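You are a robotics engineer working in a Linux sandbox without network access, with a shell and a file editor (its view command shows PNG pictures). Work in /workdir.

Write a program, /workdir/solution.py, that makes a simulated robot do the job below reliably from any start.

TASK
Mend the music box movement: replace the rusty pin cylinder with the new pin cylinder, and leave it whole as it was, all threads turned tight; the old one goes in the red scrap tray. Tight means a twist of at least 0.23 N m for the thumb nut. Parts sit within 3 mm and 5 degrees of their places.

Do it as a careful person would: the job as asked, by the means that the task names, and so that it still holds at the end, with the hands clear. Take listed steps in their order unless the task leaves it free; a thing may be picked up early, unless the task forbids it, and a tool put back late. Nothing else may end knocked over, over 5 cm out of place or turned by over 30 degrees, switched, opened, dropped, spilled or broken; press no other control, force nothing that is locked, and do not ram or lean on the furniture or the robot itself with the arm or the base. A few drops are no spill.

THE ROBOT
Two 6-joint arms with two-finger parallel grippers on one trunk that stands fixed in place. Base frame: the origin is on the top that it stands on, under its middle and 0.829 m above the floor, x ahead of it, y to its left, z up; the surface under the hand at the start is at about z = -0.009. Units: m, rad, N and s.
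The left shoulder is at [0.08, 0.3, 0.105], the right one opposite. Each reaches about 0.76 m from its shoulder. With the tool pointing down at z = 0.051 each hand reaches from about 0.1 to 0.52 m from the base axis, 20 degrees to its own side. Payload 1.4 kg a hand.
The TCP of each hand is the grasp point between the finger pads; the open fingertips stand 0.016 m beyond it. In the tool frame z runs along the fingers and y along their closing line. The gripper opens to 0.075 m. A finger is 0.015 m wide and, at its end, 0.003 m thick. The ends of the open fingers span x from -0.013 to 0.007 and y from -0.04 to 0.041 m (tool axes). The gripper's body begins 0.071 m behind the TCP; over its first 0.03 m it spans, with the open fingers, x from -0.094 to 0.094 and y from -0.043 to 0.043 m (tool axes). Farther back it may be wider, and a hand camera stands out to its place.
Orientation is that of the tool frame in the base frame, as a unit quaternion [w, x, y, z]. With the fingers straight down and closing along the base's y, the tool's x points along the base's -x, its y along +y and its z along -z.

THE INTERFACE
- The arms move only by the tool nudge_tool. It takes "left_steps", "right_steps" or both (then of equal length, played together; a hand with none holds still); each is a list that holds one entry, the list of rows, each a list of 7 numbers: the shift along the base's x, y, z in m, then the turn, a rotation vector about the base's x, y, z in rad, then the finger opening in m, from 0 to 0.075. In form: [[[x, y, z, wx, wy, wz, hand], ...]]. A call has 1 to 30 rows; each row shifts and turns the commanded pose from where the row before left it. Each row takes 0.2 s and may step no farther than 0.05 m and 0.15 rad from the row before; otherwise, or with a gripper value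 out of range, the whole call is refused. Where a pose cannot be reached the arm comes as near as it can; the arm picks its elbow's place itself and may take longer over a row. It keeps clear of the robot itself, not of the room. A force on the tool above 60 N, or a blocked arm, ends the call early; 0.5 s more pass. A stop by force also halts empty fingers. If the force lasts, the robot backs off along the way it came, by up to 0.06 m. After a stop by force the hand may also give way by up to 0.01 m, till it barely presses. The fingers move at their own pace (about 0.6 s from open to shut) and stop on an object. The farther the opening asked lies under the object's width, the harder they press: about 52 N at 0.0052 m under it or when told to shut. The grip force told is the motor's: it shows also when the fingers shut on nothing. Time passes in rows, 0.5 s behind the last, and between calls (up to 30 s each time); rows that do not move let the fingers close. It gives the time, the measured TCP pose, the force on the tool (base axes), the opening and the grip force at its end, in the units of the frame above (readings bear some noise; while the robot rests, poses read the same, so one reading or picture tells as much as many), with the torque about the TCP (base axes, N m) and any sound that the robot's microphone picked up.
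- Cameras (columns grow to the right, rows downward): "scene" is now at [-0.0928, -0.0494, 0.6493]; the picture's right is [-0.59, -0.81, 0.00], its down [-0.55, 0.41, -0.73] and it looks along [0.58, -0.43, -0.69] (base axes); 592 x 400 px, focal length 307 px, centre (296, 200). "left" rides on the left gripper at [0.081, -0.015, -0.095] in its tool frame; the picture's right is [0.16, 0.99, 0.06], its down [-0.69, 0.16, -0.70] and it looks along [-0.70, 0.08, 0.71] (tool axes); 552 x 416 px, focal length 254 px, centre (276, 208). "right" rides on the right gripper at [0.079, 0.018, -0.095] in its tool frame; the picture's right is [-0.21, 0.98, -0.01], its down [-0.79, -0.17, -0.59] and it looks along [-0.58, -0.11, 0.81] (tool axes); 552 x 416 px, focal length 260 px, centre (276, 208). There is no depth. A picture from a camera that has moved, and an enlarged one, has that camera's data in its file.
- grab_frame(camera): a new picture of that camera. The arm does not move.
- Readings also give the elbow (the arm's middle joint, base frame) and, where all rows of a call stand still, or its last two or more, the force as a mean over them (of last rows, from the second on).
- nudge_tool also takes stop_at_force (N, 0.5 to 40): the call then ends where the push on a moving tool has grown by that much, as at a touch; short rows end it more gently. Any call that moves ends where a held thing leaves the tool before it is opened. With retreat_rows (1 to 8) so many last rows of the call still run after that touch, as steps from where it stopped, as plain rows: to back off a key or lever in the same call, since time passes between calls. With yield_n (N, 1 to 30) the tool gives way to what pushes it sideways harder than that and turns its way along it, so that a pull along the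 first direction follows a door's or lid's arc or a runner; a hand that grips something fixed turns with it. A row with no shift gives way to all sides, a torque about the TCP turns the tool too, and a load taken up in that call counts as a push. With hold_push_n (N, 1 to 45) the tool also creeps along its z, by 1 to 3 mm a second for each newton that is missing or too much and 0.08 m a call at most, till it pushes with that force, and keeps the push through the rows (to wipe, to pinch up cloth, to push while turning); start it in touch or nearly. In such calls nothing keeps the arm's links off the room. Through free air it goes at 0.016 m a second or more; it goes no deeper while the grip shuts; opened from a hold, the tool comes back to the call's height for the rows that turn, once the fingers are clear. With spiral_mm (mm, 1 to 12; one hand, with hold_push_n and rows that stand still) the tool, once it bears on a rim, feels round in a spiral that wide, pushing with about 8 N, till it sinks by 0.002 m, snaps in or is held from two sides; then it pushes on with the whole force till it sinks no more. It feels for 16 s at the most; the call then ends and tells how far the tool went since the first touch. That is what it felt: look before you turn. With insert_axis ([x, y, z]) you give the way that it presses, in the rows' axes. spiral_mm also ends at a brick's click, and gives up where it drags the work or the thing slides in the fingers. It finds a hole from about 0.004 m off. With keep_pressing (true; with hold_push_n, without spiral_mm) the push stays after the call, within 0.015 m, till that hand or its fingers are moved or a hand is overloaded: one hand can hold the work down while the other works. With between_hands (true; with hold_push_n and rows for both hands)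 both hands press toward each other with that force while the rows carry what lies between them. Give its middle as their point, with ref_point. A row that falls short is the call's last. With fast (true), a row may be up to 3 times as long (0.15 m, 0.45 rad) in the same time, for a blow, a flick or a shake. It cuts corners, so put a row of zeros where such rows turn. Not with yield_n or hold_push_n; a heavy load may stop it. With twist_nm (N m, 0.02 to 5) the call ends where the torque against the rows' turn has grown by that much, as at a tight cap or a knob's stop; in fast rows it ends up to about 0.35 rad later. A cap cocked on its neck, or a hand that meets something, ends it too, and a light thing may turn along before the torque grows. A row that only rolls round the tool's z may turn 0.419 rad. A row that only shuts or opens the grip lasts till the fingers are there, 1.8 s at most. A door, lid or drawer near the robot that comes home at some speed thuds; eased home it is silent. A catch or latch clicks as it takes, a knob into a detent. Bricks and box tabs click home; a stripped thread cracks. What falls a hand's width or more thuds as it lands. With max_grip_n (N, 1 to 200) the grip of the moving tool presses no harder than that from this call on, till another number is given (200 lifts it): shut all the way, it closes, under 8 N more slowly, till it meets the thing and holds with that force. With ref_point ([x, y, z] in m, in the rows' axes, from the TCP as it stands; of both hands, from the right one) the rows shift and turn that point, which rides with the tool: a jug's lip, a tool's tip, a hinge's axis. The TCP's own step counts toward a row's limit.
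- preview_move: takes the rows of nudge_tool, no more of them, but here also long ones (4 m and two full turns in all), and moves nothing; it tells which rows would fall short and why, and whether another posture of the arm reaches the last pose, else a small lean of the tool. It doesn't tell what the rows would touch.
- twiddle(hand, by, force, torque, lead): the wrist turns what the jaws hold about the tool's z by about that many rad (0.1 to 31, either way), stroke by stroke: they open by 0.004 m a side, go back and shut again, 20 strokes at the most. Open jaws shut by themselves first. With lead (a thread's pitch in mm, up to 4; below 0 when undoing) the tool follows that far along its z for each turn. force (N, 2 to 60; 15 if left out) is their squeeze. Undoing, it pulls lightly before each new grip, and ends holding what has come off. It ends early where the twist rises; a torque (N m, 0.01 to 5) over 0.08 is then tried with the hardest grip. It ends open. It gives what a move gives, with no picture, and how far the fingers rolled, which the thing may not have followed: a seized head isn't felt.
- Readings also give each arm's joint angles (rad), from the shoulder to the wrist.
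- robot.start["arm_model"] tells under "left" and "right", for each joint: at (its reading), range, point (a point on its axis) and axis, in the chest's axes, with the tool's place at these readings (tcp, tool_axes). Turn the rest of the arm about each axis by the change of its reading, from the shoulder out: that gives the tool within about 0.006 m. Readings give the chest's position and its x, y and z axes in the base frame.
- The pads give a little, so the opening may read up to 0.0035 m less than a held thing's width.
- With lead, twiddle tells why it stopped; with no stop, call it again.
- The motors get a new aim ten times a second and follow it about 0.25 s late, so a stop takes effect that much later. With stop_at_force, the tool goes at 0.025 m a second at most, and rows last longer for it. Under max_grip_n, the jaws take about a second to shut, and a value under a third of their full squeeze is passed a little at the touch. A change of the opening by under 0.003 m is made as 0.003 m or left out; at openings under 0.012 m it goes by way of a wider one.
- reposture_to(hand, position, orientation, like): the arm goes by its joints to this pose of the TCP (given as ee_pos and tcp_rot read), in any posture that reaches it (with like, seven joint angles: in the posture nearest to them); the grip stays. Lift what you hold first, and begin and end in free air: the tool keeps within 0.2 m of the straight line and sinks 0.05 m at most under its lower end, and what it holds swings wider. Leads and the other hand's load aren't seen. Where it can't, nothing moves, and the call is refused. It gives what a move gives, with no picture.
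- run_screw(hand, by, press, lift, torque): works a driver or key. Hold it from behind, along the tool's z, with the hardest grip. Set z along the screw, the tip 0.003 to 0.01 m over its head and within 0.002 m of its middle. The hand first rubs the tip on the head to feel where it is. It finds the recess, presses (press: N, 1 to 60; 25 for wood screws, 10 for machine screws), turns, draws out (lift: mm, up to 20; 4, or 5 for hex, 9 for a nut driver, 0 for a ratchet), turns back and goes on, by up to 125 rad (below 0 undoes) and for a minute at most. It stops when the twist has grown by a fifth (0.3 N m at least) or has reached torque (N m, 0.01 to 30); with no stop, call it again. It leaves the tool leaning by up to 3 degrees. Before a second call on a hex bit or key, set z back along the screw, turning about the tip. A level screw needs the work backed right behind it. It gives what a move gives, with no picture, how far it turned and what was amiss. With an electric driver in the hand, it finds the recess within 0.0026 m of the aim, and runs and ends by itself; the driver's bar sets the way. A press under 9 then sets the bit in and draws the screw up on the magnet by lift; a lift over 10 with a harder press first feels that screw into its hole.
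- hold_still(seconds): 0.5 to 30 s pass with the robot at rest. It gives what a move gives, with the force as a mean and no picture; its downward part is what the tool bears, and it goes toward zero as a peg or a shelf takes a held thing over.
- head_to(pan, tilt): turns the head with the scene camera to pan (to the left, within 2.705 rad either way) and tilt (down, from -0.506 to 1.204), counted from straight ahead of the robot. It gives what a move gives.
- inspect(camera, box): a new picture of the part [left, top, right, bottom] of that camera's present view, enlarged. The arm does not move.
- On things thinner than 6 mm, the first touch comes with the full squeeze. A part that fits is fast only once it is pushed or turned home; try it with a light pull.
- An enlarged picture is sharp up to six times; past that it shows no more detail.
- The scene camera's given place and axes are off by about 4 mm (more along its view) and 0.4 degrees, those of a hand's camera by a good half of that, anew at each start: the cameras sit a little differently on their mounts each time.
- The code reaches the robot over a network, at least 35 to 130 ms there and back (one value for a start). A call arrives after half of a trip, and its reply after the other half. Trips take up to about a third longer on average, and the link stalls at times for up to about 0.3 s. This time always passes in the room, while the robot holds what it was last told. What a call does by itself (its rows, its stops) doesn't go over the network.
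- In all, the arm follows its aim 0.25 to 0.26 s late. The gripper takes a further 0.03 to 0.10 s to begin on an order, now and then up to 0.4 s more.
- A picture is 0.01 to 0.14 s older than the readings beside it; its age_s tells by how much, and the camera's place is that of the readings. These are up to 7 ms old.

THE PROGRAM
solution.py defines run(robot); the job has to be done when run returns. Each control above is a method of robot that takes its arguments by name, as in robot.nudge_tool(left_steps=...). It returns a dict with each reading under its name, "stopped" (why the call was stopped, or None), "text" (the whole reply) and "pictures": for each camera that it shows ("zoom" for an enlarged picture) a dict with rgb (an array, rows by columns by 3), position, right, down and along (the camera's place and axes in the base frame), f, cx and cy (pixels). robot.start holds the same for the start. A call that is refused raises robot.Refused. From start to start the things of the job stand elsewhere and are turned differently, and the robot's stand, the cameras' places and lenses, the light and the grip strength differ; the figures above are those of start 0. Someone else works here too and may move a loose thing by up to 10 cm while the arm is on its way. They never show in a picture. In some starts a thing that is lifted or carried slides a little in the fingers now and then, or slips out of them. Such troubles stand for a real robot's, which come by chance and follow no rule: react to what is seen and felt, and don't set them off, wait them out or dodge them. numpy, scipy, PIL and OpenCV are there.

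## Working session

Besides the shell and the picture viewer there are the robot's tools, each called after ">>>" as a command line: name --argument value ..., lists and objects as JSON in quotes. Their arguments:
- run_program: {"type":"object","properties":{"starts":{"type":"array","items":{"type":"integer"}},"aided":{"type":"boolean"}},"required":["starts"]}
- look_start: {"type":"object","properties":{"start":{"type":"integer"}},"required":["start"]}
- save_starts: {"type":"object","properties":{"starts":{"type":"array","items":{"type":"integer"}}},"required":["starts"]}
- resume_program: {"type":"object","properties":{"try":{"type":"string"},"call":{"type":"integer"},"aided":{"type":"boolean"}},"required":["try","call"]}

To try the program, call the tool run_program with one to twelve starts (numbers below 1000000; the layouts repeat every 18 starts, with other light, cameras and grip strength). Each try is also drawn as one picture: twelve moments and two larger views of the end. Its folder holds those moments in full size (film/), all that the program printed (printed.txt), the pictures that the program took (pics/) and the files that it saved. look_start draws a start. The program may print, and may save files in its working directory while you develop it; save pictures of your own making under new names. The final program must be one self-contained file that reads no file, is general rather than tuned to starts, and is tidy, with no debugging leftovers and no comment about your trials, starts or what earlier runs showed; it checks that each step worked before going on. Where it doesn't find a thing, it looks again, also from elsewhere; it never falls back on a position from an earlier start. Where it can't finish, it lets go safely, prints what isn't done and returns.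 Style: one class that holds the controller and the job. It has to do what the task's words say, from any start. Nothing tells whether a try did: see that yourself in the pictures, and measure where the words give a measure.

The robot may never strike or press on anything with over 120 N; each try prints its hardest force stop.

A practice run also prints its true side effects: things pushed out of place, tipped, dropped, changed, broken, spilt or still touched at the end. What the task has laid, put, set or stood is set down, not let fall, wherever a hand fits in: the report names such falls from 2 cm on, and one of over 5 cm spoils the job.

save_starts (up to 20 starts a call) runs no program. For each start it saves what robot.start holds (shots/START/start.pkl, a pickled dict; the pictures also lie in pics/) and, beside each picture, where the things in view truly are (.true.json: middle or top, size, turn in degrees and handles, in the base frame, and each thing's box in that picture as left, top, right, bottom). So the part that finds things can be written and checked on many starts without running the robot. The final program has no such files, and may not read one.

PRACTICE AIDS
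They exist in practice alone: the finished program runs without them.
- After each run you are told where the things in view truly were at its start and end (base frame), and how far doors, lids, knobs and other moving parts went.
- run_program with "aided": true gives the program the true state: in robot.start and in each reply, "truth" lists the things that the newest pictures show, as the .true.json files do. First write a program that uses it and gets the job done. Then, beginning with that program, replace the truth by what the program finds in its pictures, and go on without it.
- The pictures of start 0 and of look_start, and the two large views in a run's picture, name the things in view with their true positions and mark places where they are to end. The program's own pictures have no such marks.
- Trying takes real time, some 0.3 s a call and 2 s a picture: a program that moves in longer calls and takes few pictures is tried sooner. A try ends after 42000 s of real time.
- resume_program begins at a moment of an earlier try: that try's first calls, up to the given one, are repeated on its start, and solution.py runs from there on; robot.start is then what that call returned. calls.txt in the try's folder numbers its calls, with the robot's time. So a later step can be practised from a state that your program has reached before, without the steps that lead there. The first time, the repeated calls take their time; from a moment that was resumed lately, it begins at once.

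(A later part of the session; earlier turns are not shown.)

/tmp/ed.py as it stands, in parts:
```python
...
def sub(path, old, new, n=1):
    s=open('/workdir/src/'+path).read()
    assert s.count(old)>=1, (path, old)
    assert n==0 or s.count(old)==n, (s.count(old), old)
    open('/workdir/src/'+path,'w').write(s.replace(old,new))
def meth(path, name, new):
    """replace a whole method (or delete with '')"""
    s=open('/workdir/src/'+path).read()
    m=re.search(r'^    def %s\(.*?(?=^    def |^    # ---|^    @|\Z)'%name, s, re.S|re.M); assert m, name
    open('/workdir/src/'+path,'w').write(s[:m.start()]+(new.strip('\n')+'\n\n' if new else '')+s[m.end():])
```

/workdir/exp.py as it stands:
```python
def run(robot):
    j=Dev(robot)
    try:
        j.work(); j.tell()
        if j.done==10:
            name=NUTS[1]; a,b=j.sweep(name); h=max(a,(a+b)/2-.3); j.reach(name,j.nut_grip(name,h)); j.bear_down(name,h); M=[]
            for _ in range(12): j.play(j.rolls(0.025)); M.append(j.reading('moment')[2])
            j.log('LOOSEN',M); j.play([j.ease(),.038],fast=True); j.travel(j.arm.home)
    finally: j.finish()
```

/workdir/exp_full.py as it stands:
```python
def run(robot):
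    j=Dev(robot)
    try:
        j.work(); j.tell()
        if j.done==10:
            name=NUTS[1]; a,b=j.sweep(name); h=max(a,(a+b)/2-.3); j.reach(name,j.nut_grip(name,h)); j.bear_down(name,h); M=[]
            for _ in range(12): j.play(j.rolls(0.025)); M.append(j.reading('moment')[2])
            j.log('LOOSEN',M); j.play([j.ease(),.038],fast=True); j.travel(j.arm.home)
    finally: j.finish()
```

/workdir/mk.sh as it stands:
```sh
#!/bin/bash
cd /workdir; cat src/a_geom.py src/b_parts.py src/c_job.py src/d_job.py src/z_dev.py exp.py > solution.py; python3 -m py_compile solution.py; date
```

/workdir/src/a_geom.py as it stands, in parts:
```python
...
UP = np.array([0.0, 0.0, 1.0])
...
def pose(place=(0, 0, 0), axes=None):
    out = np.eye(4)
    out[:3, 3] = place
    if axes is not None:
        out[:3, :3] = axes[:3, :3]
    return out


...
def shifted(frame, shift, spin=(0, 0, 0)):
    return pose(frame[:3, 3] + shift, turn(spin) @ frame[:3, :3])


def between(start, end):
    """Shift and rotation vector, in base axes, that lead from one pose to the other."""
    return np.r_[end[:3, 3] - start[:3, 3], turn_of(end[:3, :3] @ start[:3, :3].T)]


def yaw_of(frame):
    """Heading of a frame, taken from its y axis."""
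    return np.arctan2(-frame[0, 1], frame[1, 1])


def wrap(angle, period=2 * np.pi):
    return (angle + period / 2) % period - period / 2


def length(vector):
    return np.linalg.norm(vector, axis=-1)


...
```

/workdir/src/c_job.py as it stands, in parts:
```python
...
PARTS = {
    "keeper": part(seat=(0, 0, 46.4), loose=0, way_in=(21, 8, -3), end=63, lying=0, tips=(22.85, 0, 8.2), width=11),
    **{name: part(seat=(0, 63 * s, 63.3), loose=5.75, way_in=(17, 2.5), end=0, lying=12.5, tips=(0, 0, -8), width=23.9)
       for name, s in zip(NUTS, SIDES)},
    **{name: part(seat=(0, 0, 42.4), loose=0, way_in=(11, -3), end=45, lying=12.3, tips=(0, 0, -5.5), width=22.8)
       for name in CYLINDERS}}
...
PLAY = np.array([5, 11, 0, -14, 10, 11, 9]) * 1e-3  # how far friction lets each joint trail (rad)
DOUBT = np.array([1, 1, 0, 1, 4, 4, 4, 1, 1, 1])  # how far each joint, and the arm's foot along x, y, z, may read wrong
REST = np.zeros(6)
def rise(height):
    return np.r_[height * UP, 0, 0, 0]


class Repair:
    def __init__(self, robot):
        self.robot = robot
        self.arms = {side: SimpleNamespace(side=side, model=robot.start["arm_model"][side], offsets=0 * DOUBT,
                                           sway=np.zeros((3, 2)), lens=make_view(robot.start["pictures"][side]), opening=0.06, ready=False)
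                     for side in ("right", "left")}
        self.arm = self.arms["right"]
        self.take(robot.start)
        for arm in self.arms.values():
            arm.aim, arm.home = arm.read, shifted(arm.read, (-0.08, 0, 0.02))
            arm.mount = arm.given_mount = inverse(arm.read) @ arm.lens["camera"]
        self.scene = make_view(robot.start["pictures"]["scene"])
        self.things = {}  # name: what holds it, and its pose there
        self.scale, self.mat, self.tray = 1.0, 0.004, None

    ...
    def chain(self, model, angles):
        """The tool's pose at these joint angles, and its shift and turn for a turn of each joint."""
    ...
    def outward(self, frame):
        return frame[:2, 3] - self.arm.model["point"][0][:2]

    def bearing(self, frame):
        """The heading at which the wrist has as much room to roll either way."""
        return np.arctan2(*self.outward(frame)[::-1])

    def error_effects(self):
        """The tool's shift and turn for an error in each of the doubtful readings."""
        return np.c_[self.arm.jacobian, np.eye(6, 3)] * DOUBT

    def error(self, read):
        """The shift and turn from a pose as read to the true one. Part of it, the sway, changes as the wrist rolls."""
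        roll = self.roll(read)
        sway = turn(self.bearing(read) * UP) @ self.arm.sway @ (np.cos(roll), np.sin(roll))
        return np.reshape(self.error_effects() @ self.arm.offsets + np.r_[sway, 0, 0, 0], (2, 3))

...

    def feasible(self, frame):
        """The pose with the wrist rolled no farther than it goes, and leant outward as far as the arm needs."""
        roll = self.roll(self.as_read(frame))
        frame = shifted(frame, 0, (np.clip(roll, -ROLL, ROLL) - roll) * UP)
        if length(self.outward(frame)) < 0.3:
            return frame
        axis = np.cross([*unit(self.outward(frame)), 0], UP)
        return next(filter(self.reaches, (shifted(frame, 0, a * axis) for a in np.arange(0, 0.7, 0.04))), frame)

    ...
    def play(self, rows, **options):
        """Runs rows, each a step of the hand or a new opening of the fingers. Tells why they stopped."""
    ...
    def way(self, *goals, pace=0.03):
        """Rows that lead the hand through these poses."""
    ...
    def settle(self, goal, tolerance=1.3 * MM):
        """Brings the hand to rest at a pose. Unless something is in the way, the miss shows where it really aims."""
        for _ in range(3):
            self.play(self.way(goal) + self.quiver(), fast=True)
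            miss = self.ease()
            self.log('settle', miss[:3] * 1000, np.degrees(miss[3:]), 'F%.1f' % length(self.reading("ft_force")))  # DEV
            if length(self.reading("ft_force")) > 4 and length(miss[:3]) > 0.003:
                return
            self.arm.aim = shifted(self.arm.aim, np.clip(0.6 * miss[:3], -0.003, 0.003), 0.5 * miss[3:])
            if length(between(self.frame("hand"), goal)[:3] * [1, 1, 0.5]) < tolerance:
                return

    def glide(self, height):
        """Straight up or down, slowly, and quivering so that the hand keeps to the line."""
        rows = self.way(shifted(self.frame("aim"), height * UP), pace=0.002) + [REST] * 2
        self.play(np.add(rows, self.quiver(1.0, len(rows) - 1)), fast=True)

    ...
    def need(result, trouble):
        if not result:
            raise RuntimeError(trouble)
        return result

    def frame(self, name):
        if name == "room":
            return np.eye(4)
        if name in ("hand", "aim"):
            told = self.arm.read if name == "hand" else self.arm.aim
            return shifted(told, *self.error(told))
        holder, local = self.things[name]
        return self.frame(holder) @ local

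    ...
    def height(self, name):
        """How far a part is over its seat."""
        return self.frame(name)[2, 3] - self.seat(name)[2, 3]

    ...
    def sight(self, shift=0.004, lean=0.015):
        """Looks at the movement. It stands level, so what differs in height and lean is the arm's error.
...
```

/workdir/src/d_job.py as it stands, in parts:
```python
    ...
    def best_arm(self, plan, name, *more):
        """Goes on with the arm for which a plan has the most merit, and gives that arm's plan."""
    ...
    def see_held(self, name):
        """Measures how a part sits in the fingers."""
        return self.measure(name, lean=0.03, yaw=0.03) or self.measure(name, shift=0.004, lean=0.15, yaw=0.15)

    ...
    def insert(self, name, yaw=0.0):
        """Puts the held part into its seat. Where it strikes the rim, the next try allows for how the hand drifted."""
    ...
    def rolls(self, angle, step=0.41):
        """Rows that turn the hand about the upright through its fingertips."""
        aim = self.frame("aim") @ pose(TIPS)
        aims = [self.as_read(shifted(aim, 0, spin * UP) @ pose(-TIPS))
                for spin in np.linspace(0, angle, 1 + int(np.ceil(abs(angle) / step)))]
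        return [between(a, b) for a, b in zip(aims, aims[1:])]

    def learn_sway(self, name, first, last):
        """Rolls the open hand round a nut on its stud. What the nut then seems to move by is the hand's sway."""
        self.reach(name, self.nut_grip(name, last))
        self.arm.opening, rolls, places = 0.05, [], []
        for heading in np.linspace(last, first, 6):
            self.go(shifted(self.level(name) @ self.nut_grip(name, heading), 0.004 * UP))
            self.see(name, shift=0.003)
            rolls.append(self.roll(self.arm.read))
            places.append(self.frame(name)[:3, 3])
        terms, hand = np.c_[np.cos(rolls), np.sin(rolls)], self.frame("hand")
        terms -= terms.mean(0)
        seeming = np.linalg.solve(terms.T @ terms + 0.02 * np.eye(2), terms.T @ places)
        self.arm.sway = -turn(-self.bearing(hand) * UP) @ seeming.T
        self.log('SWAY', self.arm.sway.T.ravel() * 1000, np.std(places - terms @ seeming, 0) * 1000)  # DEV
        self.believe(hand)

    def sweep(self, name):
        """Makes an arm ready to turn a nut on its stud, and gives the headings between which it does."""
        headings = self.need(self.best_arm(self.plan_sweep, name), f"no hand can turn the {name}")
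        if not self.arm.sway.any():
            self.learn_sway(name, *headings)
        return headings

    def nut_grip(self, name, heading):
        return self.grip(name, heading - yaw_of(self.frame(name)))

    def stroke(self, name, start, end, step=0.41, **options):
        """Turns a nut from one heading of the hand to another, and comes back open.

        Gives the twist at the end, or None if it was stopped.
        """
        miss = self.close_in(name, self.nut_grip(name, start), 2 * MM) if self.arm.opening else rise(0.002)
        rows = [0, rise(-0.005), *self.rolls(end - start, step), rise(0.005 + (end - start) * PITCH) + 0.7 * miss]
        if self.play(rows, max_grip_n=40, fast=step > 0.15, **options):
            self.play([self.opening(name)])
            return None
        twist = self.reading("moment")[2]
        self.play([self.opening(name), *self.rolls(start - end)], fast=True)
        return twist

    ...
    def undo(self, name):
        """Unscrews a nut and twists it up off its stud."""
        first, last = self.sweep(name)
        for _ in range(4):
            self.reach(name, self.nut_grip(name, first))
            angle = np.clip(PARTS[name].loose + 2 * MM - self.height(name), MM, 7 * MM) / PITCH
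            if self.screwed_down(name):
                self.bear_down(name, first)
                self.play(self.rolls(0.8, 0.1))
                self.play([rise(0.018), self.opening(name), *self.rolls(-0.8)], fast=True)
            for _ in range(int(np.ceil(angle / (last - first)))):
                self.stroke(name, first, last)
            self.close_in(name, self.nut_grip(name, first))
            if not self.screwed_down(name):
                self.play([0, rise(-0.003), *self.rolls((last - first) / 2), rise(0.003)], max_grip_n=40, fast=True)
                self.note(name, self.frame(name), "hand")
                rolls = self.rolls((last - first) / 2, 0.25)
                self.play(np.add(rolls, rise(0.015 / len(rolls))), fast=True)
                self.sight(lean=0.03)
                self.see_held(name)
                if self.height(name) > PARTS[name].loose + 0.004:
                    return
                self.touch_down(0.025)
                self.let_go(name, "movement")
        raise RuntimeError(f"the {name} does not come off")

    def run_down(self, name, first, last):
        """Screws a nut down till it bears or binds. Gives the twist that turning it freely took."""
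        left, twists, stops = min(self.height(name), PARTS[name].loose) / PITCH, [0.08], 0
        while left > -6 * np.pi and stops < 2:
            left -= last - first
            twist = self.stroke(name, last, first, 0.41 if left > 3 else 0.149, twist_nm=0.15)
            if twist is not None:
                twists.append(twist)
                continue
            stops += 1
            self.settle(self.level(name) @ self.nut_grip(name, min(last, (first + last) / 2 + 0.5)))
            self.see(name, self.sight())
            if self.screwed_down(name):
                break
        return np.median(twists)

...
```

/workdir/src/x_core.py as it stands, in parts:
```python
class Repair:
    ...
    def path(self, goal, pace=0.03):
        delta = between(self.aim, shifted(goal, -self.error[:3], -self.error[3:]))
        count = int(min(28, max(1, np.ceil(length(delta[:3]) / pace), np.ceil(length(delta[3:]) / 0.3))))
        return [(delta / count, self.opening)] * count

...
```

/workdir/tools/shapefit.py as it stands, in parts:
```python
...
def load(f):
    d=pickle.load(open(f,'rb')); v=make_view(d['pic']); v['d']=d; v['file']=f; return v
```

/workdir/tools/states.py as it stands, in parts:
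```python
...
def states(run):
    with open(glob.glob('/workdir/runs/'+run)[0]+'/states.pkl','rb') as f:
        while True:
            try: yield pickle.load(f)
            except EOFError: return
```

```bash
cd /workdir && cat tools/ed.py && cat > /tmp/e.py <<'E'
import sys; sys.path.insert(0,'tools')
from ed import *
c,d='src/c_job.py','src/d_job.py'
sub(c,'''offsets=0 * DOUBT,
                                           sway=np.zeros((3, 2)), lens=''','''offsets=0 * DOUBT,
                                           lens=''')
s=open(c).read()
a=s.index('    def error_effects(self):'); b=s.index('    def feasible(self')
s=s[:a]+'''    def error(self, jacobian):
        """The shift and turn from the pose as read to the true one, in a posture with this jacobian."""
        return np.reshape(error_effects(jacobian) @ self.arm.offsets, (2, 3))

    def believe(self, hand):
        """Takes this as the hand's true pose."""
        change = np.linalg.pinv(error_effects(self.arm.jacobian)) @ between(self.frame("hand"), hand)
        self.arm.offsets = self.arm.offsets + change

    def roll(self, frame):
        return wrap(yaw_of(frame) - self.bearing(frame))

    def posture(self, frame):
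        """What the arm reads with the hand truly at this pose, and whether it gets there."""
        model = self.arm.model
        limits = 0.99 * np.transpose(model["range"])
        angles = np.array([self.bearing(frame), *model["at"][1:6], -self.roll(frame)])
        for _ in range(10):
            angles = np.clip(angles, *limits)
            tool, jacobian = self.chain(model, angles)
            read = shifted(frame, *-self.error(jacobian))
            miss = between(tool, read)
            if length(miss) < 0.001:
                return read, length(self.outward(read)) > 0.165
            angles = angles + np.clip(np.linalg.pinv(jacobian) @ miss, -0.5, 0.5)
        return read, False

    def as_read(self, frame):
        return self.posture(frame)[0]

    def reaches(self, frame):
        return self.posture(frame)[1]

'''+s[b:]
s=s.replace('''            told = self.arm.read if name == "hand" else self.arm.aim
            return shifted(told, *self.error(told))''','''            return shifted(self.arm.read if name == "hand" else self.arm.aim, *self.error(self.arm.jacobian))''')
s=s.replace('''    return np.r_[height * UP, 0, 0, 0]

''','''    return np.r_[height * UP, 0, 0, 0]


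def error_effects(jacobian):
    """The tool's shift and turn for an error in each of the doubtful readings."""
    return np.c_[jacobian, np.eye(6, 3)] * DOUBT

''')
open(c,'w').write(s)
s=open(d).read()
a=s.index('    def learn_sway('); b=s.index('    def nut_grip(')
s=s[:a]+'''    def sweep(self, name):
        """Goes on with the arm that turns a nut on its stud best, and gives the headings between which it does."""
        return self.need(self.best_arm(self.plan_sweep, name), f"no hand can turn the {name}")

'''+s[b:]
open(d,'w').write(s)
sub(d,'''                self.sight(lean=0.03)
                self.see_held(name)
                if self.height(name) > PARTS[name].loose + 0.004:
                    return
''','''                if self.sight(lean=0.03) and self.see_held(name) and self.height(name) > PARTS[name].loose + 0.004:
                    return
''')
sub(d,'0.41 if left > 3 else 0.149','0.41 if left > 3 else 0.145')
E
python3 /tmp/e.py && ./mk.sh && grep -n "sway" src/*.py
```

```text
import re
def sub(path, old, new, n=1):
    s=open('/workdir/src/'+path).read()
    assert s.count(old)>=1, (path, old)
    assert n==0 or s.count(old)==n, (s.count(old), old)
    open('/workdir/src/'+path,'w').write(s.replace(old,new))
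def meth(path, name, new):
    """replace a whole method (or delete with '')"""
    s=open('/workdir/src/'+path).read()
    m=re.search(r'^    def %s\(.*?(?=^    def |^    # ---|^    @|\Z)'%name, s, re.S|re.M); assert m, name
    open('/workdir/src/'+path,'w').write(s[:m.start()]+(new.strip('\n')+'\n\n' if new else '')+s[m.end():])Traceback (most recent call last):
  File "/tmp/e.py", line 4, in <module>
    sub(c,'''offsets=0 * DOUBT,
    ~~~^^^^^^^^^^^^^^^^^^^^^^^^
                                               sway=np.zeros((3, 2)), lens=''','''offsets=0 * DOUBT,
                                               ^^^^^^^^^^^^^^^^^^^^^^^^^^^^^^^^^^^^^^^^^^^^^^^^^^^^^
                                               lens=''')
                                               ^^^^^^^^^
  File "/workdir/tools/ed.py", line 3, in sub
    s=open('/workdir/src/'+path).read()
      ~~~~^^^^^^^^^^^^^^^^^^^^^^
FileNotFoundError: [Errno 2] No such file or directory: '/workdir/src/src/c_job.py'
```

```bash
cd /workdir && sed -i "s#^c,d=.*#import os; os.chdir('src'); c,d='c_job.py','d_job.py'#" /tmp/e.py && python3 - <<'E'
s=open('/tmp/e.py').read()
s=s.replace("""'''                if self.sight(lean=0.03) and self.see_held(name) and self.height(name) > PARTS[name].loose + 0.004:
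                    return
'''""","""'''                standing = self.sight(lean=0.03)
                self.see_held(name)
                if standing and self.height(name) > PARTS[name].loose + 0.004:
                    return
'''""")
open('/tmp/e.py','w').write(s)
E
python3 /tmp/e.py && ./mk.sh && grep -n "sway" src/*.py; cat runs/02[45]*/log.txt | grep -E "^#[0-9]+ movement" | grep -oE "S0\.[0-9]+" | sort | uniq -c | awk '{printf "%s:%s ",$2,$1}'; cat tools/plan.py | head -40
```

```text
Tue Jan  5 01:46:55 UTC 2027
S0.17:1 S0.18:2 S0.19:1 S0.23:1 S0.24:1 S0.25:1 S0.27:1 S0.55:1 S0.56:2 S0.57:1 S0.61:2 S0.63:2 S0.64:4 S0.65:6 S0.66:6 S0.67:11 S0.68:16 S0.69:20 S0.70:16 S0.71:17 S0.72:31 S0.73:37 S0.74:33 S0.75:28 S0.76:17 S0.77:13 S0.78:8 S0.79:6 S0.80:3 S0.81:1 import pickle,json,glob,os,sys,time
src=''.join(open('/workdir/src/%s.py'%n).read() for n in ('a_geom','b_parts','c_job','d_job')); exec(src)
np.set_printoptions(precision=1,suppress=True)
class Off(Repair):
    def log(self,*a):
        if a[0]=='parking': print('  ',a[1][:3],np.round(a[2]),a[3],end='')
    def use(self,side): self.arm=self.arms[side]
def truth(L):
    T={}
    for s in os.listdir('/workdir/shots'):
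        if int(s)%18==L:
            for f in glob.glob(f'/workdir/shots/{s}/pics/*.true.json'):
                for t in json.load(open(f))['things']:
                    if 'centre' in t: T[t['name']]=t
            S=s
    return T,S
for L in map(int,sys.argv[1:] or range(18)):
    T,S=truth(L); j=Off(SimpleNamespace(start=pickle.load(open(f'/workdir/shots/{S}/start.pkl','rb'))))
    if L==16: T['repair board']={'centre':[.351,-.109],'size':[.374],'yaw':-79}
    if 'repair board' not in T or 'rusty pin cylinder' not in T: print(L,'no truth'); continue
    b=T['repair board']; k=j.scale=b['size'][0]/.381; c=T['rusty pin cylinder']; j.mat=c['centre'][2]-.0424*k
    Y=lambda t: wrap(np.radians(t['yaw']+90),np.pi)
    j.note('board',flat((*b['centre'][:2],j.mat),Y(b)),'room'); j.note('movement',flat((*c['centre'][:2],j.mat),Y(c)),'room')
    for n in ('keeper','rusty cylinder',*NUTS): j.note(n,j.seat(n),'movement')
    j.tray=open_box(38,72,17,3); j.note('tray',j.frame('board')@pose(np.array([-47,-116,0])*MM*k),'room')
    t=T.get('new pin cylinder'); j.note('new cylinder',flat(t['centre'],np.radians(t['yaw']+90)+(np.pi if L==11 and t['yaw']>-90 and t['yaw']<90 else 0)) if t else j.frame('board')@pose(CRADLE*k),'room')
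    print(L,end=' '); t0=time.time(); G=lambda g:'None' if g is None else '%s[%.0f %.0f]'%(j.arm.side[0],np.degrees(yaw_of(g)),g[1,3]*1000)+('L' if g[2,2]>-.99 else '')
    for n in (*NUTS,'keeper'):
        if n in NUTS: sw=j.best_arm(j.plan_sweep,n); print(' %s%.1f'%(j.arm.side[0],sw[1]-sw[0]),end=''); g=j.grip(n,0)
        else: g=j.best_arm(j.plan_grip,n); print(' '+G(g),end='')
        lg=j.log; j.log=lambda *a:lg(*a) if a[1]==n else 0
        j.note(n,j.parking(n,g,[Y(c),Y(b)],np.empty((0,3))),'room'); j.log=lg
    n='rusty cylinder'; print(' |',G(j.best_arm(j.plan_grip,n,j.in_tray(n))),end=' '); j.note(n,j.in_tray(n)[0],'room')
    for n in ('new cylinder','keeper',*NUTS[::-1]):
        print(G(j.best_arm(j.plan_fitting,n)),end=' '); j.note(n,j.seat(n),'movement')
    print('%.0fs'%(time.time()-t0))
```

```bash
cd /workdir && cat > /tmp/t.py <<'E'
import pickle,time
src=''.join(open('/workdir/src/%s.py'%n).read() for n in ('a_geom','b_parts','c_job','d_job')); exec(src)
np.set_printoptions(precision=1,suppress=True,linewidth=200)
j=Repair(SimpleNamespace(start=pickle.load(open('shots/26/start.pkl','rb'))))
f=open('runs/026_start26/states.pkl','rb')
while True:
    n,st=pickle.load(f)
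    if n==21: break
j.__dict__.update(st)
t=time.time(); r=j.rolls(4.0); print(time.time()-t)
for x in np.cumsum(r,0): print(x[:3]*1000,np.degrees(x[3:]))
print([round(length(x[3:]),3) for x in r])
t=time.time(); r=j.way(shifted(j.frame('aim'),(0,0.1,0.05),(0,0,2))); print(time.time()-t,len(r))
E
python3 /tmp/t.py; timeout 550 python3 tools/plan.py 0 3 8 9 16
```

```text
0.00992584228515625
[-0.2 -1.4 -0.9] [-1.6  0.7 22.9]
[ 0.1 -2.5 -1.4] [-3.2  1.5 45.7]
[ 0.9 -3.2 -1.4] [-4.7  2.1 68.6]
[ 2.1 -3.3 -0.9] [-6.1  2.7 91.4]
[ 3.5 -2.9 -0.2] [ -7.6   3.2 114.3]
[ 4.7 -1.9  0.8] [ -9.1   3.7 137.1]
[ 5.8 -0.5  2. ] [-10.7   4.1 160. ]
[6.4 1.  3.1] [-12.2   4.4 182.8]
[6.5 2.5 4.1] [-13.9   4.8 205.7]
[6.1 3.8 4.8] [-15.6   5.1 228.5]
[np.float64(0.4), np.float64(0.4), np.float64(0.4), np.float64(0.4), np.float64(0.4), np.float64(0.4), np.float64(0.4), np.float64(0.4), np.float64(0.4), np.float64(0.4)]
0.020389795303344727 7
0  r4.0   key [  8. -30.] gap 8.7 r4.0   far [-76. 160.] gap 10.1 r[-0 0]   kee [-88.  60.] gap 14.0 | r[90 -2] r[-90 2] r[-0 0] r[10 -0] r[6 -0] 6s
3  r4.0   key [-76.  80.] gap 13.3 r1.6   far [-40. 170.] gap 8.4 r[-0 0]   kee [-68.  70.] gap 13.3 | r[90 -2] r[90 -2] r[-0 0] r[3 -0] r[42 -1] 6s
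8  r4.0   key [-72.  90.] gap 16.4 r4.0   far [-40. -10.] gap 12.4 r[-0 0]   kee [-60.  90.] gap 14.0 | r[90 -2] r[-90 2] r[-0 0] r[10 -0] r[32 -1] 6s
9  r4.0   key [-76.  80.] gap 12.6 r4.0   far [-44. 170.] gap 9.6 r[-0 0]   kee [-68.  70.] gap 13.2 | r[90 -2] r[-90 2] r[-0 0] r[64 -1] r[29 -1] 6s
16  r4.0   key [-72.   0.] gap 13.9 l2.6   far [-72. 110.] gap 14.2 l[-0 0]L   kee [-52. 110.] gap 14.5 | r[90 -2] r[90 -2] r[-0 0]L l[-62 1] r[35 -1] 6s
```

>>> run_program --starts '[26,27]' --aided true

```text
start 26: the program ran to its end; ended at 515 s after 295 calls; force stops 0; side effects: none; picture: runs/028_start26/film.png
truly, at the start (base frame, m): new pin cylinder middle [0.423, -0.278, 0.027], turned -76.0 degrees; bearing keeper middle [0.387, -0.098, 0.061], turned -77.0 degrees; thumb nut middle [0.364, -0.039, 0.064], turned 22.0 degrees; thumb nut middle [0.392, -0.162, 0.064], turned -101.0 degrees; rusty pin cylinder middle [0.378, -0.1, 0.047], turned -77.0 degrees; red scrap tray top [0.33, -0.299, 0.008], turned -76.0 degrees; roller heater lid middle [0.437, 0.328, 0.098], turned to -0.0 degrees (shut 0.0, open 95.0); roller heater switch middle [0.388, 0.238, 0.025], turned to -0.0 degrees (shut 0.0, open 50.0); roller heater middle [0.438, 0.328, 0.032], turned -76.0 degrees; red scrap tray middle [0.33, -0.299, 0.012], turned -76.0 degrees; hair dryer switch middle [0.259, 0.333, 0.044], turned to -0.0 degrees (shut 0.0, open 50.0); repair board middle [0.348, -0.174, 0.014], turned -76.0 degrees; curling wand switch middle [0.377, -0.455, 0.041], turned to -0.0 degrees (shut 0.0, open 50.0); hot roller middle [0.252, 0.39, 0.027], turned 104.0 degrees; hair dryer middle [0.25, 0.296, 0.032], turned -76.0 degrees; hair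 dryer cord middle [0.448, 0.481, 0.052]
truly, at the end (base frame, m): new pin cylinder middle [0.383, -0.099, 0.047], turned -77.0 degrees; bearing keeper middle [0.393, -0.097, 0.061], turned -76.0 degrees; thumb nut middle [0.369, -0.038, 0.064], turned -148.0 degrees; thumb nut middle [0.267, -0.133, 0.01], turned 34.0 degrees; rusty pin cylinder middle [0.331, -0.295, 0.021], turned 105.0 degrees; red scrap tray top [0.33, -0.298, 0.008], turned -76.0 degrees; roller heater lid middle [0.437, 0.328, 0.098], turned to -0.0 degrees (shut 0.0, open 95.0); roller heater switch middle [0.388, 0.238, 0.025], turned to -0.0 degrees (shut 0.0, open 50.0); roller heater middle [0.438, 0.328, 0.032], turned -76.0 degrees; red scrap tray middle [0.33, -0.298, 0.012], turned -76.0 degrees; hair dryer switch middle [0.259, 0.333, 0.044], turned to -0.0 degrees (shut 0.0, open 50.0); repair board middle [0.348, -0.174, 0.014], turned -76.0 degrees; curling wand switch middle [0.377, -0.455, 0.041], turned to -0.0 degrees (shut 0.0, open 50.0); roller heater cord middle [0.533, 0.429, 0.078]; hot roller middle [0.252, 0.39, 0.027], turned 104.0 degrees; hair dryer middle [0.25, 0.296, 0.032], turned -76.0 degrees
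truly, parts that move: roller heater lid turns from 0 (shut) to 95 (open) degrees: -0 at the start, -0 to -0 on the way, -0 at the end; roller heater switch turns from 0 (shut) to 50 (open) degrees: -0 at the start, -0 to -0 on the way, -0 at the end; hair dryer switch turns from 0 (shut) to 50 (open) degrees: -0 at the start, -0 to -0 on the way, -0 at the end; curling wand switch turns from 0 (shut) to 50 (open) degrees: -0 at the start, -0 to -0 on the way, -0 at the end; nail lamp button slides from 0 (shut) to 3 (open) mm: -0 at the start, -0 to -0 on the way, -0 at the end; wax heat dial turns from 0 (shut) to 140 (open) degrees: 0 at the start, 0 to 0 on the way, 0 at the end
Stopped because the rows must be a list of 1 to 30 entries. Not done: screw on the far side nut, screw on the key side nut, scrap the rusty cylinder, inspect work the movement.

start 27: the program ran to its end; ended at 468 s after 287 calls; force stops 0; side effects: none; picture: runs/028_start27/film.png
truly, at the start (base frame, m): new pin cylinder middle [0.381, -0.374, 0.026], turned -86.0 degrees; bearing keeper middle [0.369, -0.173, 0.06], turned -86.0 degrees; thumb nut middle [0.356, -0.111, 0.063], turned -55.0 degrees; thumb nut middle [0.364, -0.237, 0.062], turned 139.0 degrees; rusty pin cylinder middle [0.36, -0.174, 0.046], turned -86.0 degrees; red scrap tray top [0.285, -0.378, 0.007], turned -86.0 degrees; hair dryer switch middle [0.326, 0.256, 0.043], turned to -0.0 degrees (shut 0.0, open 50.0); hot roller middle [0.33, 0.314, 0.025], turned 94.0 degrees; roller heater lid middle [0.501, 0.22, 0.097], turned to -0.0 degrees (shut 0.0, open 95.0); repair board middle [0.324, -0.258, 0.013], turned -86.0 degrees; cleaner start button middle [0.397, 0.409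, 0.02], slid to -0.0 (shut 0.0, open 0.003); hair dryer middle [0.312, 0.222, 0.031], turned -86.0 degrees; nail lamp button middle [0.556, -0.267, 0.104], slid to -0.0 (shut 0.0, open 0.003); roller heater middle [0.502, 0.22, 0.03], turned -86.0 degrees; music box movement middle [0.355, -0.174, 0.034], turned -86.0 degrees; hair dryer cord middle [0.539, 0.369, 0.051]
truly, at the end (base frame, m): new pin cylinder middle [0.356, -0.172, 0.046], turned -87.0 degrees; bearing keeper middle [0.366, -0.172, 0.06], turned -86.0 degrees; thumb nut middle [0.352, -0.109, 0.063], turned -176.0 degrees; thumb nut middle [0.288, -0.286, 0.009], turned -83.0 degrees; rusty pin cylinder middle [0.287, -0.38, 0.02], turned 94.0 degrees; red scrap tray top [0.285, -0.378, 0.007], turned -86.0 degrees; hair dryer switch middle [0.326, 0.256, 0.043], turned to -0.0 degrees (shut 0.0, open 50.0); hot roller middle [0.33, 0.314, 0.025], turned 94.0 degrees; roller heater lid middle [0.501, 0.22, 0.097], turned to -0.0 degrees (shut 0.0, open 95.0); repair board middle [0.324, -0.258, 0.013], turned -86.0 degrees; cleaner start button middle [0.397, 0.409, 0.02], slid to -0.0 (shut 0.0, open 0.003); hair dryer middle [0.312, 0.222, 0.031], turned -86.0 degrees; red scrap tray middle [0.285, -0.378, 0.011], turned -86.0 degrees; roller heater middle [0.502, 0.22, 0.03], turned -86.0 degrees; hair dryer cord middle [0.539, 0.369, 0.051]; music box movement middle [0.35, -0.173, 0.034], turned -86.0 degrees
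truly, parts that move: hair dryer switch turns from 0 (shut) to 50 (open) degrees: -0 at the start, -0 to -0 on the way, -0 at the end; roller heater lid turns from 0 (shut) to 95 (open) degrees: -0 at the start, -0 to -0 on the way, -0 at the end; cleaner start button slides from 0 (shut) to 3 (open) mm: -0 at the start, -0 to -0 on the way, -0 at the end; nail lamp button slides from 0 (shut) to 3 (open) mm: -0 at the start, -0 to -0 on the way, -0 at the end; ultrasonic cleaner lid turns from 0 (shut) to 100 (open) degrees: -0 at the start, -0 to -0 on the way, -0 at the end; wax heat dial turns from 0 (shut) to 140 (open) degrees: 0 at the start, 0 to 0 on the way, 0 at the end; curling wand switch turns from 0 (shut) to 50 (open) degrees: -0 at the start, -0 to -0 on the way, -0 at the end
Stopped because the rows must be a list of 1 to 30 entries. Not done: screw on the far side nut, screw on the key side nut, scrap the rusty cylinder, inspect work the movement.
```

```bash
cd /workdir && sed -i 's/0.41 if left > 3 else 0.145/0.41 if left > 3 else 0.149/' src/d_job.py && ./mk.sh && ./lgs 028_start26 18 70 150; ./lgs 028_start26 255 290 150
```

```text
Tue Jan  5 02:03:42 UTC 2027
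#18 key side [-0.3 0.5 0.1] S0.73 hand [-1.3 -0.8 8.8]
 #19 g200 r=[0 0 -18] [0 0 0] n4 op0 -> [390.2 -155.1 78.7] [-0.9 -4.3 -87] F [4 0 12] Mz 0.06 op 22.1 57 
 #20 r=[0.1 -2.5 -1.3] [-3 1.4 45.7] n8 op0 -> [390.7 -156.9 76.6] [0.3 -4.9 -42.5] F [-5 -1 6] Mz -0.09 op 22.4 58 
 #21 r=[-0.1 2.5 19.4] [3 -1.4 -45.7] n4 op38 -> [391.8 -155.3 78.4] [-1.5 -3.3 -86.5] F [4 1 0] Mz 0.04 op 38.4 0 
#22 key side [0 1.2 0.4] S0.76 hand [-0.6 -2.2 7.1]
 #23 r=[-0.7 1.5 -0.2] [-0.1 0.1 0.2] n12 op38 -> [389.3 -155.7 77.7] [-1.8 -3.6 -86.7] F [1 -1 0] Mz 0.05 op 38.4 0 
 #24 r=[0.5 0.7 0.9] [0.1 -0.1 0] n12 op38 -> [390.5 -154.9 79.2] [-1.6 -3.9 -87.1] F [0 1 0] Mz -0.01 op 38.4 0 
#25 key side [0.2 0 -0.1] S0.75 hand [-1.2 -0.4 7.8]
 #26 g40 r=[5.7 3.7 5.2] [-14.9 4.7 228.6] n13 op0 -> [395.8 -149.3 84.1] [-0.8 -3.4 141.7] F [2 3 2] Mz -0.06 op 22.7 34 
 #27 r=[-6 -3.6 -4.5] [14.9 -4.7 -228.6] n11 op38 -> [390.2 -153.3 79.2] [-1.7 -3.5 -86.4] F [0 0 0] Mz 0.07 op 37.8 0 
#28 key side [0.8 -1.3 0.7] S0.75 hand [-3.8 1.1 7.2]
 #29 r=[1.1 -1.3 -0.2] [-0.1 0 0.2] n12 op38 -> [391.9 -154.8 80.6] [-1.5 -4.1 -86.6] F [-1 -1 -1] Mz 0.05 op 37.8 0 
 #30 r=[-0.4 -0.6 -0.5] [-0.1 0.1 -0.1] n12 op38 -> [389.7 -156.3 80] [-1.8 -3.5 -86.6] F [-5 -1 -2] Mz -0.04 op 37.8 0 
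 #31 r=[0.9 0.3 -0.1] [0 -0.1 -0.1] n12 op38 -> [391.1 -155.6 80.6] [-1.7 -3.6 -86.7] F [-2 0 -1] Mz -0.03 op 37.8 0 
#32 key side [-0.1 -0.2 -0.1] S0.76 hand [-1.8 -0.1 8.8]
 #33 g40 r=[5.9 3.3 4.6] [-14.9 4.7 228.6] n13 op0 -> [396.5 -149.9 85.3] [-0.6 -3.3 141.6] F [1 1 2] Mz -0.03 op 22.4 34 
 #34 r=[-6 -3.5 -4.5] [14.9 -4.7 -228.6] n11 op38 -> [392 -153.9 78.5] [-1.8 -3.2 -86] F [7 2 2] Mz 0.02 op 38.4 0 
#35 key side [0.9 0.5 1] S0.77 hand [-2.6 -0.4 5.4]
 #36 r=[0.9 0.4 0.3] [0 -0.1 0] n12 op38 -> [392.1 -155.6 79] [-1.9 -3.7 -86.6] F [-1 0 -2] Mz -0.01 op 38.4 0 
#37 key side [-0.3 0 -0.2] S0.79 hand [-1.6 -0.6 6.4]
 #38 g40 r=[5.6 3.3 6.2] [-14.9 4.7 228.6] n13 op0 -> [397.2 -149.8 84.2] [-0.7 -3 142] F [5 4 2] Mz -0.04 op 22.7 33 
 #39 r=[-6.1 -3.5 -4.5] [14.9 -4.7 -228.6] n11 op38 -> [392.9 -153.7 80.4] [-1.7 -3.3 -86] F [3 1 1] Mz 0.07 op 37.8 0 
#40 key side [0.5 -0.3 0.7] S0.78 hand [-3.4 -1 7.3]
 #41 r=[0.5 -0.2 -0.3] [0.1 0 -0.1] n12 op38 -> [393 -156 80.2] [-1.9 -3.9 -86.7] F [3 2 1] Mz 0.0 op 37.8 0 
#42 key side [0.4 0.3 0.1] S0.74 hand [-1 -0.8 6.9]
 #43 g40 r=[5.6 3.8 5.8] [-14.9 4.8 228.6] n13 op0 -> [398.7 -149.8 85.1] [-0.6 -3.2 141.9] F [2 2 0] Mz -0.05 op 22.7 34 
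 #44 r=[-6.1 -3.5 -4.4] [14.9 -4.7 -228.6] n11 op38 -> [391.9 -155 81.3] [-1.8 -3.3 -86.2] F [5 2 0] Mz 0.04 op 37.8 0 
#45 key side [1.8 -0.3 0.8] S0.78 hand [-2.9 2.6 7.1]
 #46 r=[2.2 -0.4 0] [0.1 0 0] n12 op38 -> [393.5 -155.9 82.2] [-1.6 -3.9 -86.7] F [2 0 2] Mz -0.03 op 37.8 0 
#47 key side [-0.1 0.2 -0.1] S0.80 hand [-1.4 0.6 8.3]
 #48 g40 r=[6.5 3.6 4.9] [-14.9 4.8 228.6] n13 op0 -> [399.4 -150.1 86.9] [-0.7 -3.3 141.4] F [3 2 1] Mz -0.03 op 22.4 35 
 #49 r=[-6.1 -3.6 -4.5] [14.9 -4.8 -228.6] n11 op38 -> [395.2 -154.3 82.4] [-1.5 -3.6 -86.2] F [0 1 0] Mz 0.07 op 38.4 0 
#50 key side [0.5 -0.2 0.7] S0.78 hand [-3.1 -0.6 8]
 #51 g40 r=[5.6 2.4 5.1] [-14.9 4.8 228.6] n13 op0 -> [401.1 -151.1 87.5] [-1 -3.3 141.4] F [4 3 2] Mz -0.04 op 22.7 35 
 #52 r=[-6.1 -3.6 -4.5] [14.9 -4.8 -228.6] n11 op38 -> [395.4 -156.1 82.7] [-1.7 -3.5 -86.2] F [2 1 0] Mz 0.07 op 37.8 0 
#53 key side [0.6 0 0.5] S0.80 hand [-1.4 -0.5 7.5]
 #54 g40 r=[5.7 3.6 5.5] [-14.9 4.8 228.6] n13 op0 -> [400.3 -149.4 87.3] [-0.6 -3.4 141.8] F [6 4 2] Mz -0.04 op 22.4 34 
 #55 r=[-6.1 -3.6 -4.5] [14.9 -4.8 -228.6] n11 op38 -> [394.5 -155.8 84.3] [-1.7 -3.6 -86.1] F [6 2 1] Mz 0.05 op 38.4 0 
#56 key side [1.1 -0.4 0.5] S0.75 hand [-2 1.8 7.8]
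 #57 g40 r=[7.3 3.2 5.2] [-14.9 4.8 228.6] n13 op0 -> [401.1 -151.1 88.4] [-0.8 -3.5 141.7] F [1 2 1] Mz -0.06 op 22.7 34 
 #58 r=[-6.1 -3.6 -4.5] [14.9 -4.8 -228.6] n11 op38 -> [395.3 -156.1 84.2] [-1.7 -3.5 -86.1] F [4 1 1] Mz 0.08 op 37.5 0 
#59 key side [-0.1 0 0.7] S0.80 hand [-1.2 0.5 7.7]
 #60 g40 r=[6.4 3.7 5.3] [-14.9 4.8 228.6] n13 op0 -> [401.2 -150.8 88.4] [-0.8 -3.3 142] F [2 2 0] Mz -0.03 op 22.7 34 
 #61 r=[-6.1 -3.6 -4.5] [14.9 -4.8 -228.6] n11 op38 -> [395.7 -155.1 85.2] [-1.7 -3.3 -86.2] F [1 0 1] Mz 0.06 op 37.8 0 
#62 key side [0.2 -0.1 0.1] S0.77 hand [-2.4 0.3 8.9]
 #63 g40 r=[6.2 2.8 4.5] [-14.9 4.8 228.6] n13 op0 -> [401.1 -151 89.3] [-0.9 -3.3 141.9] F [2 2 1] Mz -0.02 op 22.4 34 
 #64 r=[-6.1 -3.6 -4.5] [14.9 -4.9 -228.6] n11 op38 -> [395.7 -157.4 84.9] [-1.6 -3.5 -86.6] F [1 1 0] Mz 0.04 op 38.6 0 
#65 key side [-0.2 0.3 0.1] S0.78 hand [-0.5 0.3 8.6]
 #66 g40 r=[6.2 4.2 4.8] [-14.9 4.9 228.6] n13 op0 -> [400.2 -150 89.4] [-0.7 -3.1 141.9] F [0 0 0] Mz -0.03 op 22.7 34 
 #67 r=[-6.1 -3.6 -4.5] [14.9 -4.9 -228.6] n11 op38 -> [396.2 -156.4 85] [-1.7 -3.5 -86.2] F [6 1 1] Mz 0.05 op 37.8 0 
#68 key side [0.3 -0.8 0.1] S0.77 hand [-1.1 -0.3 8.4]
 #69 g40 r=[3.4 -3 -0.2] [-7.3 3 114.3] n8 op0 -> [398.7 -157.8 88.1] [-0.4 -4.1 27.1] F [-4 -2 -2] Mz -0.1 op 22.4 34 
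 #70 r=[2.7 6.5 19.8] [-7.6 1.8 114.3] n8 op0 -> [402.2 -153.9 103.5] [-1.3 -3.2 141.5] F [1 0 0] Mz -0.04 op 22.4 34 
 #255 r=[4.6 4.3 3.1] [-14.9 -3.4 228.6] n11 op38 -> [369 -21.2 88.2] [0.9 -3.7 157.1] F [2 4 0] Mz -0.05 op 37.5 0 
#256 far side [-0.5 0.8 -0.2] S0.76 hand [-3.6 1 6.6]
 #257 r=[-0.2 0.5 0.4] [0 -0.1 0] n12 op38 -> [367 -19.7 89.2] [1.3 -3.9 158] F [1 2 0] Mz -0.02 op 37.5 0 
 #258 r=[-0.5 -0.6 0.3] [0 0 0] n12 op38 -> [366.4 -20.7 90.5] [1.2 -4 158.1] F [2 1 1] Mz 0.0 op 37.5 0 
#259 far side [0.8 -0.7 -0.7] S0.78 hand [-0.9 0.5 9.1]
 #260 g40 tw r=[-4.2 -5 -4.6] [14.9 3.4 -228.6] n13 op0 -> [363.2 -27.2 85.3] [-0.1 -3.5 -70.4] F [3 1 1] Mz 0.06 op 22.4 33 
 #261 r=[4.4 4.5 3.2] [-14.9 -3.4 228.6] n11 op38 -> [367.4 -21.6 87.8] [0.9 -3.7 157.5] F [4 4 0] Mz -0.09 op 38.4 0 
#262 far side [-0.9 1.1 0.1] S0.79 hand [-3.5 -0.6 6.8]
 #263 r=[-0.5 0.8 0.3] [0.1 0.1 0] n12 op38 -> [365.8 -20.2 89.6] [1.3 -3.7 158.2] F [1 1 0] Mz -0.03 op 38.4 0 
#264 far side [0.8 -0.9 -0.5] S0.76 hand [-0.1 0.4 8.6]
 #265 g40 tw r=[-3.7 -5.1 -4.2] [14.9 3.4 -228.6] n13 op0 -> [363.5 -27.5 84.4] [-0.3 -3.6 -70.5] F [6 4 1] Mz 0.07 op 22.7 35 
 #266 r=[4.5 4.5 3.1] [-14.9 -3.4 228.6] n11 op38 -> [367.9 -20.5 87] [0.8 -3.5 157.7] F [1 2 0] Mz -0.03 op 37.8 0 
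#267 far side [-0.7 1.2 -0.4] S0.79 hand [-3.7 0.4 6.9]
 #268 r=[-0.6 0.8 -0.1] [0 0 0] n12 op38 -> [365.8 -20.6 88.5] [1.4 -3.7 158.1] F [1 2 1] Mz 0.04 op 37.8 0 
#269 far side [0.9 -1.4 -0.4] S0.78 hand [-0.4 0.3 8.3]
 #270 g40 tw r=[-3.9 -4.9 -4.1] [14.9 3.4 -228.6] n13 op0 -> [363.2 -27 83.5] [-0.3 -3.3 -70.4] F [2 0 1] Mz 0.02 op 22.4 34 
 #271 r=[4.5 4.4 3.2] [-14.9 -3.4 228.6] n11 op38 -> [367.9 -20.2 86] [1 -3.7 157.5] F [5 5 1] Mz -0.01 op 38.4 0 
#272 far side [-1.1 1.3 0] S0.79 hand [-3.4 0 5.6]
 #273 r=[-0.7 0.8 0.3] [0 -0.1 0] n12 op38 -> [366.4 -21.1 86.2] [1 -3.8 158.1] F [0 0 -1] Mz -0.04 op 38.4 0 
 #274 r=[-0.3 0.6 0.9] [0.1 0 0] n12 op38 -> [365.7 -18.7 88] [1.5 -3.8 158.4] F [-2 -4 -2] Mz 0.07 op 38.4 0 
 #275 r=[0.1 -0.8 -0.2] [-0.1 0 -0.1] n12 op38 -> [365.8 -20.2 88.9] [1.4 -3.9 158.2] F [-2 -1 -1] Mz -0.01 op 38.4 0 
#276 far side [1.5 -1.6 -0.6] S0.79 hand [-0.3 0 9.2]
 #277 g40 tw r=[-3.6 -4.8 -4.7] [14.9 3.4 -228.6] n13 op0 -> [363.5 -27.3 83.7] [-0.4 -3.7 -70.4] F [3 0 1] Mz 0.11 op 22.7 34 
 #278 r=[4.5 4.5 3.2] [-14.9 -3.4 228.6] n11 op38 -> [368.1 -21.3 86] [0.9 -3.8 157.6] F [3 5 1] Mz -0.06 op 37.8 0 
#279 far side [-1.3 1.8 -0.1] S0.75 hand [-4.2 -0.1 6.7]
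 #280 r=[-0.6 0.6 0.2] [0 0 0] n12 op38 -> [365.7 -20.8 86.1] [1.3 -3.6 158] F [-1 -1 -1] Mz 0.0 op 37.8 0 
#281 far side [0.9 -1.1 -0.3] S0.76 hand [-0.4 -0.4 7.3]
 #282 g40 tw r=[-3.7 -4.5 -3.3] [14.9 3.4 -228.6] n13 op0 -> [363.3 -26.8 81.1] [-0.5 -3.3 -70.4] F [2 1 0] Mz 0.08 op 22.7 35 
 #283 r=[4.6 4.4 3.1] [-14.9 -3.4 228.7] n11 op38 -> [368.8 -20.5 85.4] [0.6 -3.5 157.5] F [4 5 1] Mz -0.04 op 37.8 0 
#284 far side [-0.9 0.8 -0.1] S0.79 hand [-3.6 1 6.6]
 #285 r=[-0.6 0.3 0.2] [0 -0.1 0.1] n12 op38 -> [367 -19.3 85.8] [1.3 -3.7 158.1] F [0 1 0] Mz -0.03 op 37.8 0 
#286 far side [1 -0.9 -0.3] S0.79 hand [-0.7 1.3 7.4]
 #287 g40 tw r=[-4.4 -5.5 -3.4] [14.9 3.4 -228.6] n13 op0 -> [364.6 -25.5 80.8] [-0.1 -3.4 -70.1] F [5 3 4] Mz 0.06 op 22.4 34 
 #288 r=[4.5 4.4 3.1] [-14.9 -3.4 228.6] n11 op38 -> [368.7 -21.8 85] [1.1 -4 157.6] F [3 3 1] Mz -0.06 op 38.4 0 
#289 far side [0.9 2.1 -0.6] S0.77 hand [-2.7 -1.5 6.7]
 #290 r=[1.3 1.7 -0.2] [0 0 0] n12 op38 -> [369.2 -19.1 87] [1.3 -4.1 158.2] F [1 0 0] Mz 0.06 op 38.4 0 
```

```bash
cd /workdir && cat > /tmp/e.py <<'E'
import sys; sys.path.insert(0,'tools')
from ed import *
c,d='c_job.py','d_job.py'
meth(c,'posture','''
    def posture(self, frame):
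        """With the hand truly at this pose: what the arm reads, its jacobian, and whether it gets there."""
        model = self.arm.model
        limits = 0.99 * np.transpose(model["range"])
        angles = np.array([self.bearing(frame), *model["at"][1:6], -self.roll(frame)])
        for _ in range(10):
            angles = np.clip(angles, *limits)
            tool, jacobian = self.chain(model, angles)
            read = shifted(frame, *-self.error(jacobian))
            miss = between(tool, read)
            if length(miss) < 0.001:
                return read, jacobian, length(self.outward(read)) > 0.165
            angles = angles + np.clip(np.linalg.pinv(jacobian) @ miss, -0.5, 0.5)
        return read, jacobian, False
''')
sub(c,'return self.posture(frame)[1]','return self.posture(frame)[2]')
meth(c,'quiver','''
    def quiver(self, frame, first=2.2, count=10):
        """Rows of a fading to and fro at this pose, which frees the joints from their friction."""
        swings = np.r_[0, np.linspace(first, 0.8, count) * (-1) ** np.arange(count, 0, -1), 0]
        return list(np.outer(np.diff(swings), self.posture(frame)[1] @ PLAY))
''')
sub(c,'self.way(goal) + self.quiver()','self.way(goal) + self.quiver(goal)')
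sub(c,'''        rows = self.way(shifted(self.frame("aim"), height * UP), pace=0.002) + [REST] * 2
        self.play(np.add(rows, self.quiver(1.0, len(rows) - 1)), fast=True)''','''        goal = shifted(self.frame("aim"), height * UP)
        rows = self.way(goal, pace=max(0.002, abs(height) / 25)) + [REST] * 2
        self.play(np.add(rows, self.quiver(goal, 1.0, len(rows) - 1)), fast=True)''')
sub(d,'''        rows = [0, rise(-0.005), *self.rolls''','''        origin = self.frame("aim")
        rows = [0, rise(-0.005), *self.rolls''')
sub(d,'*self.rolls(start - end)], fast=True)','*self.rolls(start - end), *self.quiver(origin)], fast=True)')
E
python3 /tmp/e.py && sed "s/j=Dev(robot)/j=Dev(robot,resume=('028_start26',286))/" exp_full.py > exp.py && ./mk.sh; sed -n 284,288p runs/028_start26/calls.txt | cut -c1-150
```

```text
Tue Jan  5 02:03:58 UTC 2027
284 493.9 s inspect
285 497.0 s nudge_tool
286 497.1 s inspect
287 501.3 s nudge_tool
288 504.3 s nudge_tool
```

>>> resume_program --try "028_start26" --call 286 --aided true

```text
start 26: the program ran to its end; ended at 792 s after 150 calls; force stops 0; side effects: none; picture: runs/029_start26/film.png
truly, at the start (base frame, m): new pin cylinder middle [0.423, -0.278, 0.027], turned -76.0 degrees; bearing keeper middle [0.387, -0.098, 0.061], turned -77.0 degrees; thumb nut middle [0.364, -0.039, 0.064], turned 22.0 degrees; thumb nut middle [0.392, -0.162, 0.064], turned -101.0 degrees; rusty pin cylinder middle [0.378, -0.1, 0.047], turned -77.0 degrees; red scrap tray top [0.33, -0.299, 0.008], turned -76.0 degrees; roller heater lid middle [0.437, 0.328, 0.098], turned to -0.0 degrees (shut 0.0, open 95.0); roller heater switch middle [0.388, 0.238, 0.025], turned to -0.0 degrees (shut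 0.0, open 50.0); roller heater middle [0.438, 0.328, 0.032], turned -76.0 degrees; red scrap tray middle [0.33, -0.299, 0.012], turned -76.0 degrees; hair dryer switch middle [0.259, 0.333, 0.044], turned to -0.0 degrees (shut 0.0, open 50.0); repair board middle [0.348, -0.174, 0.014], turned -76.0 degrees; curling wand switch middle [0.377, -0.455, 0.041], turned to -0.0 degrees (shut 0.0, open 50.0); hot roller middle [0.252, 0.39, 0.027], turned 104.0 degrees; hair dryer middle [0.25, 0.296, 0.032], turned -76.0 degrees; hair dryer cord middle [0.448, 0.481, 0.052]
truly, at the end (base frame, m): new pin cylinder middle [0.382, -0.096, 0.047], turned -77.0 degrees; bearing keeper middle [0.392, -0.095, 0.061], turned -76.0 degrees; thumb nut middle [0.368, -0.036, 0.062], turned 171.0 degrees; thumb nut middle [0.397, -0.158, 0.062], turned 84.0 degrees; rusty pin cylinder middle [0.331, -0.295, 0.021], turned 105.0 degrees; red scrap tray top [0.33, -0.298, 0.008], turned -76.0 degrees; roller heater lid middle [0.437, 0.328, 0.098], turned to -0.0 degrees (shut 0.0, open 95.0); roller heater switch middle [0.388, 0.238, 0.025], turned to -0.0 degrees (shut 0.0, open 50.0); roller heater middle [0.438, 0.328, 0.032], turned -76.0 degrees; red scrap tray middle [0.33, -0.298, 0.012], turned -76.0 degrees; hair dryer switch middle [0.259, 0.333, 0.044], turned to -0.0 degrees (shut 0.0, open 50.0); repair board middle [0.348, -0.174, 0.014], turned -76.0 degrees; curling wand switch middle [0.377, -0.455, 0.041], turned to -0.0 degrees (shut 0.0, open 50.0); roller heater cord middle [0.533, 0.429, 0.078]; hot roller middle [0.252, 0.39, 0.027], turned 104.0 degrees; hair dryer middle [0.25, 0.296, 0.032], turned -76.0 degrees
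truly, parts that move: roller heater lid turns from 0 (shut) to 95 (open) degrees: -0 at the start, -0 to -0 on the way, -0 at the end; roller heater switch turns from 0 (shut) to 50 (open) degrees: -0 at the start, -0 to -0 on the way, -0 at the end; hair dryer switch turns from 0 (shut) to 50 (open) degrees: -0 at the start, -0 to -0 on the way, -0 at the end; curling wand switch turns from 0 (shut) to 50 (open) degrees: -0 at the start, -0 to -0 on the way, -0 at the end; nail lamp button slides from 0 (shut) to 3 (open) mm: -0 at the start, -0 to -0 on the way, -0 at the end; wax heat dial turns from 0 (shut) to 140 (open) degrees: 0 at the start, 0 to 0 on the way, 0 at the end
Looking again: the key side nut is not where it was.
The new cylinder is in, the keeper is on, both nuts are tight and the rusty cylinder is in the tray.
```

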